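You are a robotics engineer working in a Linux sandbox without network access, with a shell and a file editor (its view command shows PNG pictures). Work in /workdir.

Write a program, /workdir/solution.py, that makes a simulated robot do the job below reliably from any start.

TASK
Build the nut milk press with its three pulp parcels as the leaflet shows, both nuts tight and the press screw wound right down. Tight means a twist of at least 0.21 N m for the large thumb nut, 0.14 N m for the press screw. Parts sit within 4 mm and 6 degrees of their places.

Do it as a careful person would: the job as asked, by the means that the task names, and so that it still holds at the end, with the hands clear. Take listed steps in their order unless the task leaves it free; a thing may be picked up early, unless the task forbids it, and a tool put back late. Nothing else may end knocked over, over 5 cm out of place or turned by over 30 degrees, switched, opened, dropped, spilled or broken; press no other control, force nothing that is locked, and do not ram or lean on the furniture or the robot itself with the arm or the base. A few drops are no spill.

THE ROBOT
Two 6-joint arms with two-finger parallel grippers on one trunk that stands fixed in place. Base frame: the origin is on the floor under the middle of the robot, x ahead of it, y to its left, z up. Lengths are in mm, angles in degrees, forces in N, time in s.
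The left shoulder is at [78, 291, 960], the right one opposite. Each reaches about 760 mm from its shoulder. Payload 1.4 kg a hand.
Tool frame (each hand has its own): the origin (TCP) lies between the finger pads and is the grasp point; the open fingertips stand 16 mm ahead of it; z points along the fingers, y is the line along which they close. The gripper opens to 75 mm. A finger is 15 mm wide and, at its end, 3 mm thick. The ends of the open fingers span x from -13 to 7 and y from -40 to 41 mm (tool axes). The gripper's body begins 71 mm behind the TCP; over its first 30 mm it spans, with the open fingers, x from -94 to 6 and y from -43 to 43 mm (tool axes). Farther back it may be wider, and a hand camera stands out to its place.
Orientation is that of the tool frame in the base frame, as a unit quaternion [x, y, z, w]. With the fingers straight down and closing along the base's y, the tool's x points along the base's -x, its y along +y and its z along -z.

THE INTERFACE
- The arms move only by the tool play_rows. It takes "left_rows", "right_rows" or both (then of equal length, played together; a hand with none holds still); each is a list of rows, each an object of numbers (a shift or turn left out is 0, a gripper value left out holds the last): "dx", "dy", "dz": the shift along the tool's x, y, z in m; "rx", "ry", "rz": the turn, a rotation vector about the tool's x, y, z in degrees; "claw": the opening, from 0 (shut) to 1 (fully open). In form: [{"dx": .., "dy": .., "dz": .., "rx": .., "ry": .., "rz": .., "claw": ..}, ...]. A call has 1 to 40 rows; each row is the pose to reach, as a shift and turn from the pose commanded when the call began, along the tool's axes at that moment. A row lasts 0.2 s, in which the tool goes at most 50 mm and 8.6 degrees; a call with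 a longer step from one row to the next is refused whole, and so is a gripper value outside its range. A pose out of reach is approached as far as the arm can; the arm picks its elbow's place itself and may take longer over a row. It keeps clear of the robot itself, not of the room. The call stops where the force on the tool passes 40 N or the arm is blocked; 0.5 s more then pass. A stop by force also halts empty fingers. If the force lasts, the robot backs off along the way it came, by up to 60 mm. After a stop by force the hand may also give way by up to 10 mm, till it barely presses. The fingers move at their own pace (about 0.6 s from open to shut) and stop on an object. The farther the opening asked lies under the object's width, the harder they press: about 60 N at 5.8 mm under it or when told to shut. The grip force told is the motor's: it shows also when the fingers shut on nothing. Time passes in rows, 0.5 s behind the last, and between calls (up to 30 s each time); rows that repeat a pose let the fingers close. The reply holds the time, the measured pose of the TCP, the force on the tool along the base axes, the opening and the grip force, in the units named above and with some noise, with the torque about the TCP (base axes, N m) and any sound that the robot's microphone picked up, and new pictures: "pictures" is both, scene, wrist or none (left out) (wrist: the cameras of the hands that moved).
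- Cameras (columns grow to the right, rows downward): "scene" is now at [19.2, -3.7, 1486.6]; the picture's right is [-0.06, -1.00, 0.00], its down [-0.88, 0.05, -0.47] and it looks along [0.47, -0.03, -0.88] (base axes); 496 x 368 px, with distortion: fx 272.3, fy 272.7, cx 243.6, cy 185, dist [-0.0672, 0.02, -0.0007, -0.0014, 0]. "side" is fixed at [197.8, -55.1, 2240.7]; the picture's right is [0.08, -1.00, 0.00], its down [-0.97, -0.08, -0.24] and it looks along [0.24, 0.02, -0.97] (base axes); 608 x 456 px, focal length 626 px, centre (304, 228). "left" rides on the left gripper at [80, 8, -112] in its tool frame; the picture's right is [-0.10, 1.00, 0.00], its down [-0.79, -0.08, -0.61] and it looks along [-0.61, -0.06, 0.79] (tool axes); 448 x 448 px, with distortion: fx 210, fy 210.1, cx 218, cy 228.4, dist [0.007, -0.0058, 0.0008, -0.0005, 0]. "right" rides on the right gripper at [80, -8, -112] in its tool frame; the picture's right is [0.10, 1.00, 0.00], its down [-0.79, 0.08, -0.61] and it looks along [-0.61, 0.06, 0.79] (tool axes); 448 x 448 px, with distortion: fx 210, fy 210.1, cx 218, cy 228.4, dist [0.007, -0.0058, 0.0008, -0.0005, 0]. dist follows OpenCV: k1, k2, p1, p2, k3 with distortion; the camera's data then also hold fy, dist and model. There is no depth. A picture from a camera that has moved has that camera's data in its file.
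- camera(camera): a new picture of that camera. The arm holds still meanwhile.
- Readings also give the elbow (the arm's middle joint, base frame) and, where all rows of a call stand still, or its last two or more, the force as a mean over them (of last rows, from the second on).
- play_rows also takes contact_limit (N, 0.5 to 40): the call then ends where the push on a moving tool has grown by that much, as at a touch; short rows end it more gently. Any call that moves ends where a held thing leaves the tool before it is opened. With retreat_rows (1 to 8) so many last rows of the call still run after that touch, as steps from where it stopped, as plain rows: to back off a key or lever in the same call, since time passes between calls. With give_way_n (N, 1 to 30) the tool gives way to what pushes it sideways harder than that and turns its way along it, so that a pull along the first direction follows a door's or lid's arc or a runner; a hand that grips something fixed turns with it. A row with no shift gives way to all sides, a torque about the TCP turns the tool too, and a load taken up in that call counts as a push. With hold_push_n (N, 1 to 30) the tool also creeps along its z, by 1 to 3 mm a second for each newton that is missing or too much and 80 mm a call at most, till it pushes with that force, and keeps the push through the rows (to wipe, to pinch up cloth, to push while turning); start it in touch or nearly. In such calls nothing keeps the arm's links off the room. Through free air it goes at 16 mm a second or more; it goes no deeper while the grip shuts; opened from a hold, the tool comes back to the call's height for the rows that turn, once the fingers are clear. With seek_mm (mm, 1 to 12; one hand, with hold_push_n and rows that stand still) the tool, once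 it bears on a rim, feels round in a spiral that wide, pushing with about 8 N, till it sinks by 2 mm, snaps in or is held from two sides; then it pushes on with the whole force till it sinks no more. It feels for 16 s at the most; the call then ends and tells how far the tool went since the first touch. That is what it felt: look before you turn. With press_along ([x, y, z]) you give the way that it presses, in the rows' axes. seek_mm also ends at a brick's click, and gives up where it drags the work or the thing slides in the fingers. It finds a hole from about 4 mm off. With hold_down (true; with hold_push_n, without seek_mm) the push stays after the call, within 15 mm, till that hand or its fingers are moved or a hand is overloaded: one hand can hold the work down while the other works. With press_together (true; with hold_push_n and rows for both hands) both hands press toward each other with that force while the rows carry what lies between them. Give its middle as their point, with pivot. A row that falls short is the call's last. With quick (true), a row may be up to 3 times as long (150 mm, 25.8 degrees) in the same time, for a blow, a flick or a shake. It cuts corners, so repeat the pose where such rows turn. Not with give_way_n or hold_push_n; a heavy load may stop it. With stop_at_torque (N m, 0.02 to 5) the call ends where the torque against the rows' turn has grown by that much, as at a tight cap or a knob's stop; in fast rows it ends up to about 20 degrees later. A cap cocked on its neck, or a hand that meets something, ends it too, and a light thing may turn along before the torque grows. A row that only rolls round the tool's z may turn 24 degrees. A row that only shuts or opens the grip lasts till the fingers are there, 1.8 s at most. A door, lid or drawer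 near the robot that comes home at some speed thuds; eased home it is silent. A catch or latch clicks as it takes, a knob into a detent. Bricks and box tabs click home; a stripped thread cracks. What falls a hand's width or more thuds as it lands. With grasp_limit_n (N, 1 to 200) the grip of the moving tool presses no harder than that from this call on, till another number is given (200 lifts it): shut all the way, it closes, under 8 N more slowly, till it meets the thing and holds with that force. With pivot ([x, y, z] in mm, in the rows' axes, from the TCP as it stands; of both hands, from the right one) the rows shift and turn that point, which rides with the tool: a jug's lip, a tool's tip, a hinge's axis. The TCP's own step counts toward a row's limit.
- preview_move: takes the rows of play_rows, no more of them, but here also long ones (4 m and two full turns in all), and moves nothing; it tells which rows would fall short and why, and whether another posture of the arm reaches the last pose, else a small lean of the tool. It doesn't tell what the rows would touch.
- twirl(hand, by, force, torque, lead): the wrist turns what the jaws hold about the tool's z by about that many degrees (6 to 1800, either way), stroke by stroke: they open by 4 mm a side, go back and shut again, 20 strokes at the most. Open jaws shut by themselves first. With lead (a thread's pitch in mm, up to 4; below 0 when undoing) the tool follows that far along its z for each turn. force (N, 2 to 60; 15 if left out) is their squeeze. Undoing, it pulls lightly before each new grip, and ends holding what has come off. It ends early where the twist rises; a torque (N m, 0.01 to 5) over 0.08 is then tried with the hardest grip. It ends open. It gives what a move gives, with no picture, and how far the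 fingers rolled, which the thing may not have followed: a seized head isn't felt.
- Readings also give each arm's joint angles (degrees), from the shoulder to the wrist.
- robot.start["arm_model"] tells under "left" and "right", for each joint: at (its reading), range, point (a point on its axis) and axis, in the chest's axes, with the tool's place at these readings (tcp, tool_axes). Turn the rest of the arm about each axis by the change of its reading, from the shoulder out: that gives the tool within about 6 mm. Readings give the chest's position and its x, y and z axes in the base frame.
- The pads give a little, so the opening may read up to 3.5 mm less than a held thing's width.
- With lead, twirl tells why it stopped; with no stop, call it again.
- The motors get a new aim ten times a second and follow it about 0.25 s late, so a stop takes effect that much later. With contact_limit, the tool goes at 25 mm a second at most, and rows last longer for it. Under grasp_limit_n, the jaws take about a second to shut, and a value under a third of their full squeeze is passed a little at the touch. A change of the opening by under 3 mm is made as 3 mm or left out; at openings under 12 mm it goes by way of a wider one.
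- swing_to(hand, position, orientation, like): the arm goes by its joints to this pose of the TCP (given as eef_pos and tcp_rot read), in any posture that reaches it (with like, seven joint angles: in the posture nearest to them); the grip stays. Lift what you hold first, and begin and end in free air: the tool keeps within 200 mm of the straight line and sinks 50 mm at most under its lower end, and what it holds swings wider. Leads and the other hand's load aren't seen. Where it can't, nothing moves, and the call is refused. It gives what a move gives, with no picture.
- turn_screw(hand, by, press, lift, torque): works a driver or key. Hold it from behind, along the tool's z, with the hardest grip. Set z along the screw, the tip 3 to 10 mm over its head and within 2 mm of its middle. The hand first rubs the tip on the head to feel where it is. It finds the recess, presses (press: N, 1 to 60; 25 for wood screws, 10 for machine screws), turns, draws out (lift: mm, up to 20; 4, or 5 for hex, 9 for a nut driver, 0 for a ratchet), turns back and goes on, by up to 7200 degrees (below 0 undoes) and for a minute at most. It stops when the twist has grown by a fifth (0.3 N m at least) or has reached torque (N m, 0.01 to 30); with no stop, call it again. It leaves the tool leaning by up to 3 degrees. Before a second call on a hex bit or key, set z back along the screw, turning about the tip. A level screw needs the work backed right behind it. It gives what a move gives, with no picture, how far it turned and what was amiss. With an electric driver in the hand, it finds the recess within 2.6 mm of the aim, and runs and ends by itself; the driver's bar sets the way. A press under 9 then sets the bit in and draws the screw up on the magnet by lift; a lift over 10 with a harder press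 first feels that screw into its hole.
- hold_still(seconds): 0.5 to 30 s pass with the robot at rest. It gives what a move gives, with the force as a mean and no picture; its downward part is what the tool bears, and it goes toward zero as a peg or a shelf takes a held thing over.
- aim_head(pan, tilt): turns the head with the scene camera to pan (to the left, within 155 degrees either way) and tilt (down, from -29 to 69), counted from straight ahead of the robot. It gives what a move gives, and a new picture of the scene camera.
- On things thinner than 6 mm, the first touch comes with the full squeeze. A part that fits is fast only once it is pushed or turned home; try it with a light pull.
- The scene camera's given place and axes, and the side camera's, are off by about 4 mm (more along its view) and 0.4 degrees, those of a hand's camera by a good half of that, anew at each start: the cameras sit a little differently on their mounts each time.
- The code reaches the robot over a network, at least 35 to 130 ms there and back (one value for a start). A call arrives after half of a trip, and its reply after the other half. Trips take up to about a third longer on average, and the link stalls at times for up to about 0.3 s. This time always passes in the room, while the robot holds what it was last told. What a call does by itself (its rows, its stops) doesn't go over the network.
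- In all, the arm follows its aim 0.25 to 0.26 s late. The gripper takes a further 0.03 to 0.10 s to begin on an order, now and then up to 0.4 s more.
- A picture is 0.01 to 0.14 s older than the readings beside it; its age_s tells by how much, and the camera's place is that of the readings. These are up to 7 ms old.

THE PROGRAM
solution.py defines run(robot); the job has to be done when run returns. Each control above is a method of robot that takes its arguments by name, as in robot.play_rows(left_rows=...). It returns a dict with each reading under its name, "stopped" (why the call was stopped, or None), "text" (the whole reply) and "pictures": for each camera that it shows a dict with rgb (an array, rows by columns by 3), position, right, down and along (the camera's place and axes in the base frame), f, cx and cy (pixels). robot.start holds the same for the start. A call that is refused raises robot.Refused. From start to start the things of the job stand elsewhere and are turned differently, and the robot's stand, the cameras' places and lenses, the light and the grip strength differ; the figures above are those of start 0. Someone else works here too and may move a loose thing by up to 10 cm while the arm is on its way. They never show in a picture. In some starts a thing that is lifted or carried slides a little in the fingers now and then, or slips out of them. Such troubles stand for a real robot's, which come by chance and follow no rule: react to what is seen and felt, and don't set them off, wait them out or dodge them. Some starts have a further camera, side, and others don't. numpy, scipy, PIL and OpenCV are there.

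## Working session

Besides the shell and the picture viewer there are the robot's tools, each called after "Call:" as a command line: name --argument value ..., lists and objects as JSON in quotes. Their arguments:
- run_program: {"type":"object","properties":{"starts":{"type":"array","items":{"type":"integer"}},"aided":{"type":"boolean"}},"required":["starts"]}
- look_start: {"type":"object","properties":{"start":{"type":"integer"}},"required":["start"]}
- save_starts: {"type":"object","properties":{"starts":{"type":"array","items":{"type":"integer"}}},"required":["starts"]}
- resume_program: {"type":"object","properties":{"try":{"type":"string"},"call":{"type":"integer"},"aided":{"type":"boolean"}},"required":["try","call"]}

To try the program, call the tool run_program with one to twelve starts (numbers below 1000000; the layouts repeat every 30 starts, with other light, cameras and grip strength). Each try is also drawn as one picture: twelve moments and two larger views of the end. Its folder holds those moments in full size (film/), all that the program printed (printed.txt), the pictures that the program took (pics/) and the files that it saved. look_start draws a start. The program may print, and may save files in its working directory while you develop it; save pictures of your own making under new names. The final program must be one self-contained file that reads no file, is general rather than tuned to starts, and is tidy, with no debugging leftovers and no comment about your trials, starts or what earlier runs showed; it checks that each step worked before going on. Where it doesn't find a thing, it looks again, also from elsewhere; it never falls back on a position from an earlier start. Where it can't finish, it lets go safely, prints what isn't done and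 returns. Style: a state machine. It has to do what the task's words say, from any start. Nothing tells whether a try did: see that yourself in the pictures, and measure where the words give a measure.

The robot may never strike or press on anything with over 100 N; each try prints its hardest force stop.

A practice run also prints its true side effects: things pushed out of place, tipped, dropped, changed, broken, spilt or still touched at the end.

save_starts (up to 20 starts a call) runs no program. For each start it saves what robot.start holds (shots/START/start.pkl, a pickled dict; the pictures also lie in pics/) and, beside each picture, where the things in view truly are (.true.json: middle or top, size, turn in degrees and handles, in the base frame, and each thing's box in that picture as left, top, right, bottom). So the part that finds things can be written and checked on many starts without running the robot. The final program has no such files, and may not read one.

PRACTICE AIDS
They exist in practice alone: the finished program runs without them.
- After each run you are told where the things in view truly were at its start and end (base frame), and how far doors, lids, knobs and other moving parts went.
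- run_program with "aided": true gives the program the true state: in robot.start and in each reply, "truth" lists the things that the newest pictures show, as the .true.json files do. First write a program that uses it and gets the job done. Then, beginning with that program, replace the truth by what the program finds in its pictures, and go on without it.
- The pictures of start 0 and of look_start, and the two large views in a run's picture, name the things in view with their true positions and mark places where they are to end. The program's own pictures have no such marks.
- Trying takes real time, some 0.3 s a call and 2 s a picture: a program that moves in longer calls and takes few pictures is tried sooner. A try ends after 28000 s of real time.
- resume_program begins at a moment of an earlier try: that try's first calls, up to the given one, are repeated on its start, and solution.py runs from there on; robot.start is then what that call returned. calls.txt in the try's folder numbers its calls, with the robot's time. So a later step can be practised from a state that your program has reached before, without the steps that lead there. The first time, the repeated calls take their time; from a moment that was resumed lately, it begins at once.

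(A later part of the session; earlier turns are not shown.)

Call:
run_program --starts '[218,219,220,221,222,223,224,225]' --aided true

```text
start 218: the program ran to its end; ended at 1339 s after 668 calls; force stops 0; side effects: none; picture: runs/026_start218/film.png
truly, at the start (base frame, mm): press base middle [574.0, 53.0, 846.0], turned 83.0 degrees; catch cup middle [374.0, -148.0, 758.0], turned 106.0 degrees; brass sieve middle [386.0, -54.0, 752.0], turned -95.0 degrees; drip pan middle [633.0, -199.0, 748.0], turned -88.0 degrees; short drain rack middle [749.0, -372.0, 745.0], turned -171.0 degrees; pulp parcel middle [484.0, -141.0, 748.0], turned -5.0 degrees; long press rack middle [481.0, 343.0, 744.0], turned -88.0 degrees; pulp parcel middle [480.0, -235.0, 748.0], turned -1.0 degrees; long press rack middle [575.0, 322.0, 744.0], turned -89.0 degrees; pulp parcel middle [559.0, -345.0, 748.0], turned 94.0 degrees; pressing board middle [664.0, 380.0, 748.0], turned -87.0 degrees; red thrust block middle [402.0, 16.0, 748.0], turned -93.0 degrees; green cross bar middle [378.0, 398.0, 747.0], turned -87.0 degrees; steel collar middle [339.0, -273.0, 744.0], turned 140.0 degrees; steel collar middle [749.0, -280.0, 744.0], turned -58.0 degrees; large thumb nut middle [393.0, -276.0, 747.0], turned -67.0 degrees
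truly, at the end (base frame, mm): press base middle [574.0, 52.0, 846.0], turned 83.0 degrees; catch cup middle [374.0, -147.0, 758.0], turned 106.0 degrees; brass sieve middle [479.0, -412.0, 752.0], turned -139.0 degrees; drip pan middle [502.0, 535.0, 748.0], turned 32.0 degrees; short drain rack middle [749.0, -372.0, 745.0], turned -171.0 degrees; pulp parcel middle [485.0, -137.0, 748.0], turned -1.0 degrees; long press rack middle [445.0, 314.0, 744.0], turned -94.0 degrees; pulp parcel middle [424.0, -231.0, 748.0], turned 8.0 degrees; long press rack middle [575.0, 322.0, 744.0], turned -89.0 degrees; pulp parcel middle [559.0, -345.0, 748.0], turned 94.0 degrees; pressing board middle [664.0, 380.0, 748.0], turned -87.0 degrees; red thrust block middle [402.0, 16.0, 748.0], turned -93.0 degrees; green cross bar middle [378.0, 398.0, 747.0], turned -87.0 degrees; steel collar middle [337.0, -270.0, 744.0], turned 141.0 degrees; steel collar middle [749.0, -280.0, 744.0], turned -58.0 degrees; large thumb nut middle [403.0, -322.0, 747.0], turned -76.0 degrees
END 0

start 219: the program ran to its end; ended at 496 s after 259 calls; force stops 0; side effects: none; picture: runs/026_start219/film.png
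truly, at the start (base frame, mm): press base middle [510.0, 203.0, 846.0], turned -92.0 degrees; catch cup middle [356.0, 170.0, 758.0], turned -90.0 degrees; brass sieve middle [361.0, -253.0, 752.0], turned 117.0 degrees; drip pan middle [659.0, -44.0, 748.0], turned -69.0 degrees; short drain rack middle [671.0, -201.0, 745.0], turned 173.0 degrees; pulp parcel middle [401.0, 21.0, 748.0], turned 11.0 degrees; long press rack middle [277.0, 257.0, 744.0], turned 95.0 degrees; pulp parcel middle [413.0, -88.0, 748.0], turned 10.0 degrees; long press rack middle [513.0, 465.0, 744.0], turned -90.0 degrees; pulp parcel middle [493.0, -202.0, 748.0], turned -89.0 degrees; pressing board middle [598.0, 460.0, 748.0], turned -90.0 degrees; red thrust block middle [341.0, 104.0, 748.0], turned -10.0 degrees; green cross bar middle [372.0, 561.0, 747.0], turned 134.0 degrees; steel collar middle [427.0, -174.0, 744.0], turned 143.0 degrees; steel collar middle [381.0, -178.0, 744.0], turned -88.0 degrees; large thumb nut middle [312.0, -25.0, 747.0], turned -22.0 degrees
truly, at the end (base frame, mm): press base middle [510.0, 203.0, 846.0], turned -92.0 degrees; catch cup middle [356.0, 170.0, 758.0], turned -90.0 degrees; brass sieve middle [343.0, -257.0, 752.0], turned 105.0 degrees; drip pan middle [414.0, 524.0, 748.0], turned 90.0 degrees; short drain rack middle [671.0, -201.0, 745.0], turned 173.0 degrees; pulp parcel middle [401.0, 21.0, 748.0], turned 11.0 degrees; long press rack middle [295.0, -62.0, 744.0], turned 90.0 degrees; pulp parcel middle [413.0, -88.0, 748.0], turned 10.0 degrees; long press rack middle [513.0, 465.0, 744.0], turned -90.0 degrees; pulp parcel middle [493.0, -202.0, 748.0], turned -89.0 degrees; pressing board middle [598.0, 460.0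, 748.0], turned -90.0 degrees; red thrust block middle [341.0, 104.0, 748.0], turned -10.0 degrees; green cross bar middle [317.0, 397.0, 747.0], turned 141.0 degrees; steel collar middle [371.0, -203.0, 744.0], turned 141.0 degrees; steel collar middle [381.0, -178.0, 744.0], turned -88.0 degrees; large thumb nut middle [422.0, -191.0, 747.0], turned -46.0 degrees
END 0

start 220: the program ran to its end; ended at 1793 s after 860 calls; force stops 0; side effects: none; picture: runs/026_start220/film.png
truly, at the start (base frame, mm): press base middle [556.0, 159.0, 846.0], turned 177.0 degrees; catch cup middle [329.0, 276.0, 758.0], turned -160.0 degrees; brass sieve middle [303.0, -302.0, 752.0], turned 57.0 degrees; drip pan middle [603.0, -38.0, 748.0], turned -10.0 degrees; short drain rack middle [674.0, -253.0, 745.0], turned -159.0 degrees; pulp parcel middle [384.0, -23.0, 748.0], turned 10.0 degrees; long press rack middle [430.0, 425.0, 744.0], turned -88.0 degrees; pulp parcel middle [426.0, -124.0, 748.0], turned -3.0 degrees; long press rack middle [521.0, 427.0, 744.0], turned -90.0 degrees; pulp parcel middle [441.0, -200.0, 748.0], turned 2.0 degrees; pressing board middle [647.0, 464.0, 748.0], turned -118.0 degrees; red thrust block middle [289.0, 19.0, 748.0], turned -60.0 degrees; green cross bar middle [334.0, 489.0, 747.0], turned -102.0 degrees; steel collar middle [292.0, 108.0, 744.0], turned -47.0 degrees; steel collar middle [346.0, 72.0, 744.0], turned -177.0 degrees; large thumb nut middle [337.0, -102.0, 747.0], turned -69.0 degrees
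truly, at the end (base frame, mm): press base middle [556.0, 159.0, 846.0], turned 177.0 degrees; catch cup middle [363.0, 251.0, 758.0], turned -171.0 degrees; brass sieve middle [303.0, -302.0, 752.0], turned 57.0 degrees; drip pan middle [471.0, 630.0, 748.0], turned 14.0 degrees; short drain rack middle [674.0, -253.0, 745.0], turned -159.0 degrees; pulp parcel middle [384.0, -24.0, 748.0], turned 9.0 degrees; long press rack middle [430.0, 425.0, 744.0], turned -88.0 degrees; pulp parcel middle [426.0, -124.0, 748.0], turned -3.0 degrees; long press rack middle [521.0, 427.0, 744.0], turned -90.0 degrees; pulp parcel middle [444.0, -207.0, 748.0], turned 1.0 degrees; pressing board middle [343.0, 703.0, 748.0], turned -120.0 degrees; red thrust block middle [289.0, 19.0, 748.0], turned -60.0 degrees; green cross bar middle [334.0, 489.0, 747.0], turned -102.0 degrees; steel collar middle [292.0, 108.0, 744.0], turned -47.0 degrees; steel collar middle [346.0, 72.0, 744.0], turned -177.0 degrees; large thumb nut middle [388.0, 18.0, 750.0], turned 28.0 degrees
END 0

start 221: the program ran to its end; ended at 394 s after 200 calls; force stops 0; side effects: none; picture: runs/026_start221/film.png
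truly, at the start (base frame, mm): press base middle [525.0, 56.0, 846.0], turned -88.0 degrees; catch cup middle [368.0, -19.0, 758.0], turned 112.0 degrees; brass sieve middle [275.0, -80.0, 752.0], turned -49.0 degrees; drip pan middle [602.0, -170.0, 748.0], turned -88.0 degrees; short drain rack middle [634.0, -324.0, 745.0], turned -35.0 degrees; pulp parcel middle [446.0, -119.0, 748.0], turned 4.0 degrees; long press rack middle [433.0, 314.0, 744.0], turned -89.0 degrees; pulp parcel middle [452.0, -196.0, 748.0], turned 3.0 degrees; long press rack middle [519.0, 315.0, 744.0], turned -89.0 degrees; pulp parcel middle [452.0, -290.0, 748.0], turned 29.0 degrees; pressing board middle [643.0, 353.0, 748.0], turned -86.0 degrees; red thrust block middle [303.0, 151.0, 748.0], turned -175.0 degrees; green cross bar middle [310.0, 311.0, 747.0], turned 59.0 degrees; steel collar middle [312.0, -325.0, 744.0], turned -52.0 degrees; steel collar middle [347.0, -139.0, 744.0], turned 18.0 degrees; large thumb nut middle [334.0, -260.0, 747.0], turned -118.0 degrees
truly, at the end (base frame, mm): press base middle [525.0, 56.0, 846.0], turned -88.0 degrees; catch cup middle [368.0, -19.0, 758.0], turned 112.0 degrees; brass sieve middle [275.0, -80.0, 752.0], turned -49.0 degrees; drip pan middle [602.0, -170.0, 748.0], turned -88.0 degrees; short drain rack middle [634.0, -324.0, 745.0], turned -35.0 degrees; pulp parcel middle [373.0, -418.0, 748.0], turned -41.0 degrees; long press rack middle [394.0, 504.0, 744.0], turned -180.0 degrees; pulp parcel middle [452.0, -196.0, 748.0], turned 3.0 degrees; long press rack middle [519.0, 315.0, 744.0], turned -89.0 degrees; pulp parcel middle [452.0, -288.0, 748.0], turned 28.0 degrees; pressing board middle [643.0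, 353.0, 748.0], turned -86.0 degrees; red thrust block middle [440.0, 294.0, 748.0], turned -152.0 degrees; green cross bar middle [310.0, 311.0, 747.0], turned 59.0 degrees; steel collar middle [312.0, -325.0, 744.0], turned -52.0 degrees; steel collar middle [347.0, -139.0, 744.0], turned 18.0 degrees; large thumb nut middle [433.0, -349.0, 747.0], turned -144.0 degrees
END 0

start 222: the program ran to its end; ended at 450 s after 237 calls; force stops 0; side effects: none; picture: runs/026_start222/film.png
truly, at the start (base frame, mm): press base middle [506.0, 189.0, 846.0], turned -89.0 degrees; catch cup middle [354.0, 149.0, 758.0], turned -87.0 degrees; brass sieve middle [264.0, 123.0, 752.0], turned 48.0 degrees; drip pan middle [579.0, -24.0, 748.0], turned -85.0 degrees; short drain rack middle [612.0, -191.0, 745.0], turned -124.0 degrees; pulp parcel middle [392.0, 21.0, 748.0], turned -6.0 degrees; long press rack middle [428.0, 456.0, 744.0], turned -87.0 degrees; pulp parcel middle [434.0, -72.0, 748.0], turned 2.0 degrees; long press rack middle [514.0, 465.0, 744.0], turned -91.0 degrees; pulp parcel middle [429.0, -165.0, 748.0], turned 0.0 degrees; pressing board middle [612.0, 461.0, 748.0], turned -100.0 degrees; red thrust block middle [285.0, 227.0, 748.0], turned 5.0 degrees; green cross bar middle [327.0, 490.0, 747.0], turned -98.0 degrees; steel collar middle [289.0, 27.0, 744.0], turned 1.0 degrees; steel collar middle [303.0, 326.0, 744.0], turned 14.0 degrees; large thumb nut middle [334.0, -87.0, 747.0], turned -82.0 degrees
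truly, at the end (base frame, mm): press base middle [506.0, 189.0, 846.0], turned -89.0 degrees; catch cup middle [354.0, 149.0, 758.0], turned -87.0 degrees; brass sieve middle [264.0, 123.0, 752.0], turned 48.0 degrees; drip pan middle [579.0, -24.0, 748.0], turned -85.0 degrees; short drain rack middle [612.0, -191.0, 745.0], turned -124.0 degrees; pulp parcel middle [392.0, 21.0, 748.0], turned -6.0 degrees; long press rack middle [428.0, 456.0, 744.0], turned -87.0 degrees; pulp parcel middle [434.0, -72.0, 748.0], turned 2.0 degrees; long press rack middle [514.0, 465.0, 744.0], turned -91.0 degrees; pulp parcel middle [429.0, -165.0, 748.0], turned 0.0 degrees; pressing board middle [612.0, 461.0, 748.0], turned -100.0 degrees; red thrust block middle [285.0, 227.0, 748.0], turned 5.0 degrees; green cross bar middle [327.0, 490.0, 747.0], turned -98.0 degrees; steel collar middle [289.0, 27.0, 744.0], turned 1.0 degrees; steel collar middle [303.0, 326.0, 744.0], turned 14.0 degrees; large thumb nut middle [334.0, -87.0, 747.0], turned -82.0 degrees
END 0

start 223: the program ran to its end; ended at 608 s after 335 calls; force stops 0; side effects: none; picture: runs/026_start223/film.png
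truly, at the start (base frame, mm): press base middle [514.0, 135.0, 846.0], turned -89.0 degrees; catch cup middle [288.0, 321.0, 758.0], turned -157.0 degrees; brass sieve middle [273.0, 22.0, 752.0], turned -101.0 degrees; drip pan middle [588.0, -72.0, 748.0], turned -90.0 degrees; short drain rack middle [682.0, -253.0, 745.0], turned -92.0 degrees; pulp parcel middle [447.0, -32.0, 748.0], turned -1.0 degrees; long press rack middle [436.0, 420.0, 744.0], turned -98.0 degrees; pulp parcel middle [442.0, -143.0, 748.0], turned -6.0 degrees; long press rack middle [530.0, 434.0, 744.0], turned 89.0 degrees; pulp parcel middle [470.0, -276.0, 748.0], turned -116.0 degrees; pressing board middle [659.0, 362.0, 748.0], turned 91.0 degrees; red thrust block middle [330.0, 115.0, 748.0], turned 14.0 degrees; green cross bar middle [352.0, 539.0, 747.0], turned -94.0 degrees; steel collar middle [352.0, -62.0, 744.0], turned 106.0 degrees; steel collar middle [314.0, -175.0, 744.0], turned -111.0 degrees; large thumb nut middle [342.0, -8.0, 747.0], turned 97.0 degrees
truly, at the end (base frame, mm): press base middle [514.0, 135.0, 846.0], turned -89.0 degrees; catch cup middle [283.0, 319.0, 758.0], turned -157.0 degrees; brass sieve middle [342.0, -271.0, 752.0], turned -146.0 degrees; drip pan middle [588.0, -72.0, 748.0], turned -90.0 degrees; short drain rack middle [682.0, -253.0, 745.0], turned -92.0 degrees; pulp parcel middle [329.0, 14.0, 748.0], turned -1.0 degrees; long press rack middle [441.0, 407.0, 744.0], turned -90.0 degrees; pulp parcel middle [442.0, -143.0, 748.0], turned -6.0 degrees; long press rack middle [530.0, 434.0, 744.0], turned 89.0 degrees; pulp parcel middle [470.0, -276.0, 748.0], turned -116.0 degrees; pressing board middle [659.0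, 362.0, 748.0], turned 91.0 degrees; red thrust block middle [330.0, 115.0, 748.0], turned 14.0 degrees; green cross bar middle [352.0, 539.0, 747.0], turned -94.0 degrees; steel collar middle [352.0, -62.0, 744.0], turned 105.0 degrees; steel collar middle [314.0, -175.0, 744.0], turned -111.0 degrees; large thumb nut middle [392.0, -262.0, 747.0], turned 60.0 degrees
END 0

start 224: the program ran to its end; ended at 655 s after 389 calls; force stops 0; side effects: none; picture: runs/026_start224/film.png
truly, at the start (base frame, mm): press base middle [595.0, 144.0, 846.0], turned 92.0 degrees; catch cup middle [278.0, 33.0, 758.0], turned -177.0 degrees; brass sieve middle [332.0, -285.0, 752.0], turned 87.0 degrees; drip pan middle [589.0, -89.0, 748.0], turned -100.0 degrees; short drain rack middle [696.0, -265.0, 745.0], turned 61.0 degrees; pulp parcel middle [431.0, -33.0, 748.0], turned -13.0 degrees; long press rack middle [426.0, 432.0, 744.0], turned -89.0 degrees; pulp parcel middle [425.0, -127.0, 748.0], turned 0.0 degrees; long press rack middle [514.0, 409.0, 744.0], turned -92.0 degrees; pulp parcel middle [441.0, -200.0, 748.0], turned 2.0 degrees; pressing board middle [625.0, 415.0, 748.0], turned -108.0 degrees; red thrust block middle [344.0, 90.0, 748.0], turned 0.0 degrees; green cross bar middle [334.0, 398.0, 747.0], turned -80.0 degrees; steel collar middle [425.0, 38.0, 744.0], turned -156.0 degrees; steel collar middle [413.0, 106.0, 744.0], turned -4.0 degrees; large thumb nut middle [299.0, -31.0, 747.0], turned 102.0 degrees
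truly, at the end (base frame, mm): press base middle [595.0, 144.0, 846.0], turned 92.0 degrees; catch cup middle [278.0, 33.0, 758.0], turned -177.0 degrees; brass sieve middle [332.0, -285.0, 752.0], turned 87.0 degrees; drip pan middle [589.0, -89.0, 748.0], turned -100.0 degrees; short drain rack middle [696.0, -265.0, 745.0], turned 61.0 degrees; pulp parcel middle [431.0, -33.0, 748.0], turned -13.0 degrees; long press rack middle [429.0, 501.0, 744.0], turned -90.0 degrees; pulp parcel middle [425.0, -127.0, 748.0], turned 0.0 degrees; long press rack middle [514.0, 409.0, 744.0], turned -92.0 degrees; pulp parcel middle [441.0, -200.0, 748.0], turned 2.0 degrees; pressing board middle [358.0, 697.0, 748.0], turned -135.0 degrees; red thrust block middle [369.0, 335.0, 748.0], turned 50.0 degrees; green cross bar middle [330.0, 401.0, 747.0], turned 90.0 degrees; steel collar middle [425.0, 38.0, 744.0], turned -156.0 degrees; steel collar middle [431.0, 305.0, 744.0], turned 24.0 degrees; large thumb nut middle [400.0, 249.0, 747.0], turned 133.0 degrees
END 0

start 225: the program ran to its end; ended at 675 s after 332 calls; force stops 0; side effects: none; picture: runs/026_start225/film.png
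truly, at the start (base frame, mm): press base middle [672.0, 96.0, 846.0], turned -93.0 degrees; catch cup middle [487.0, 31.0, 758.0], turned 125.0 degrees; brass sieve middle [363.0, 307.0, 752.0], turned -47.0 degrees; drip pan middle [687.0, -110.0, 748.0], turned 0.0 degrees; short drain rack middle [753.0, -274.0, 745.0], turned -24.0 degrees; pulp parcel middle [476.0, -65.0, 748.0], turned 4.0 degrees; long press rack middle [526.0, 352.0, 744.0], turned -93.0 degrees; pulp parcel middle [534.0, -154.0, 748.0], turned 0.0 degrees; long press rack middle [615.0, 383.0, 744.0], turned -90.0 degrees; pulp parcel middle [575.0, -272.0, 748.0], turned 135.0 degrees; pressing board middle [705.0, 371.0, 748.0], turned -96.0 degrees; red thrust block middle [371.0, 151.0, 748.0], turned -22.0 degrees; green cross bar middle [453.0, 402.0, 747.0], turned -88.0 degrees; steel collar middle [401.0, -337.0, 744.0], turned -82.0 degrees; steel collar middle [388.0, -89.0, 744.0], turned -116.0 degrees; large thumb nut middle [409.0, -196.0, 747.0], turned -105.0 degrees
truly, at the end (base frame, mm): press base middle [672.0, 96.0, 846.0], turned -93.0 degrees; catch cup middle [487.0, 31.0, 758.0], turned 125.0 degrees; brass sieve middle [363.0, 307.0, 752.0], turned -47.0 degrees; drip pan middle [687.0, -110.0, 748.0], turned 0.0 degrees; short drain rack middle [753.0, -274.0, 745.0], turned -24.0 degrees; pulp parcel middle [476.0, -65.0, 748.0], turned 4.0 degrees; long press rack middle [526.0, 352.0, 744.0], turned -93.0 degrees; pulp parcel middle [396.0, 41.0, 748.0], turned 89.0 degrees; long press rack middle [615.0, 383.0, 744.0], turned -90.0 degrees; pulp parcel middle [575.0, -272.0, 748.0], turned 135.0 degrees; pressing board middle [705.0, 371.0,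 748.0], turned -96.0 degrees; red thrust block middle [393.0, 448.0, 748.0], turned -11.0 degrees; green cross bar middle [452.0, 402.0, 747.0], turned -88.0 degrees; steel collar middle [401.0, -337.0, 744.0], turned -82.0 degrees; steel collar middle [388.0, -89.0, 744.0], turned -116.0 degrees; large thumb nut middle [357.0, -306.0, 747.0], turned -124.0 degrees
END 0
```

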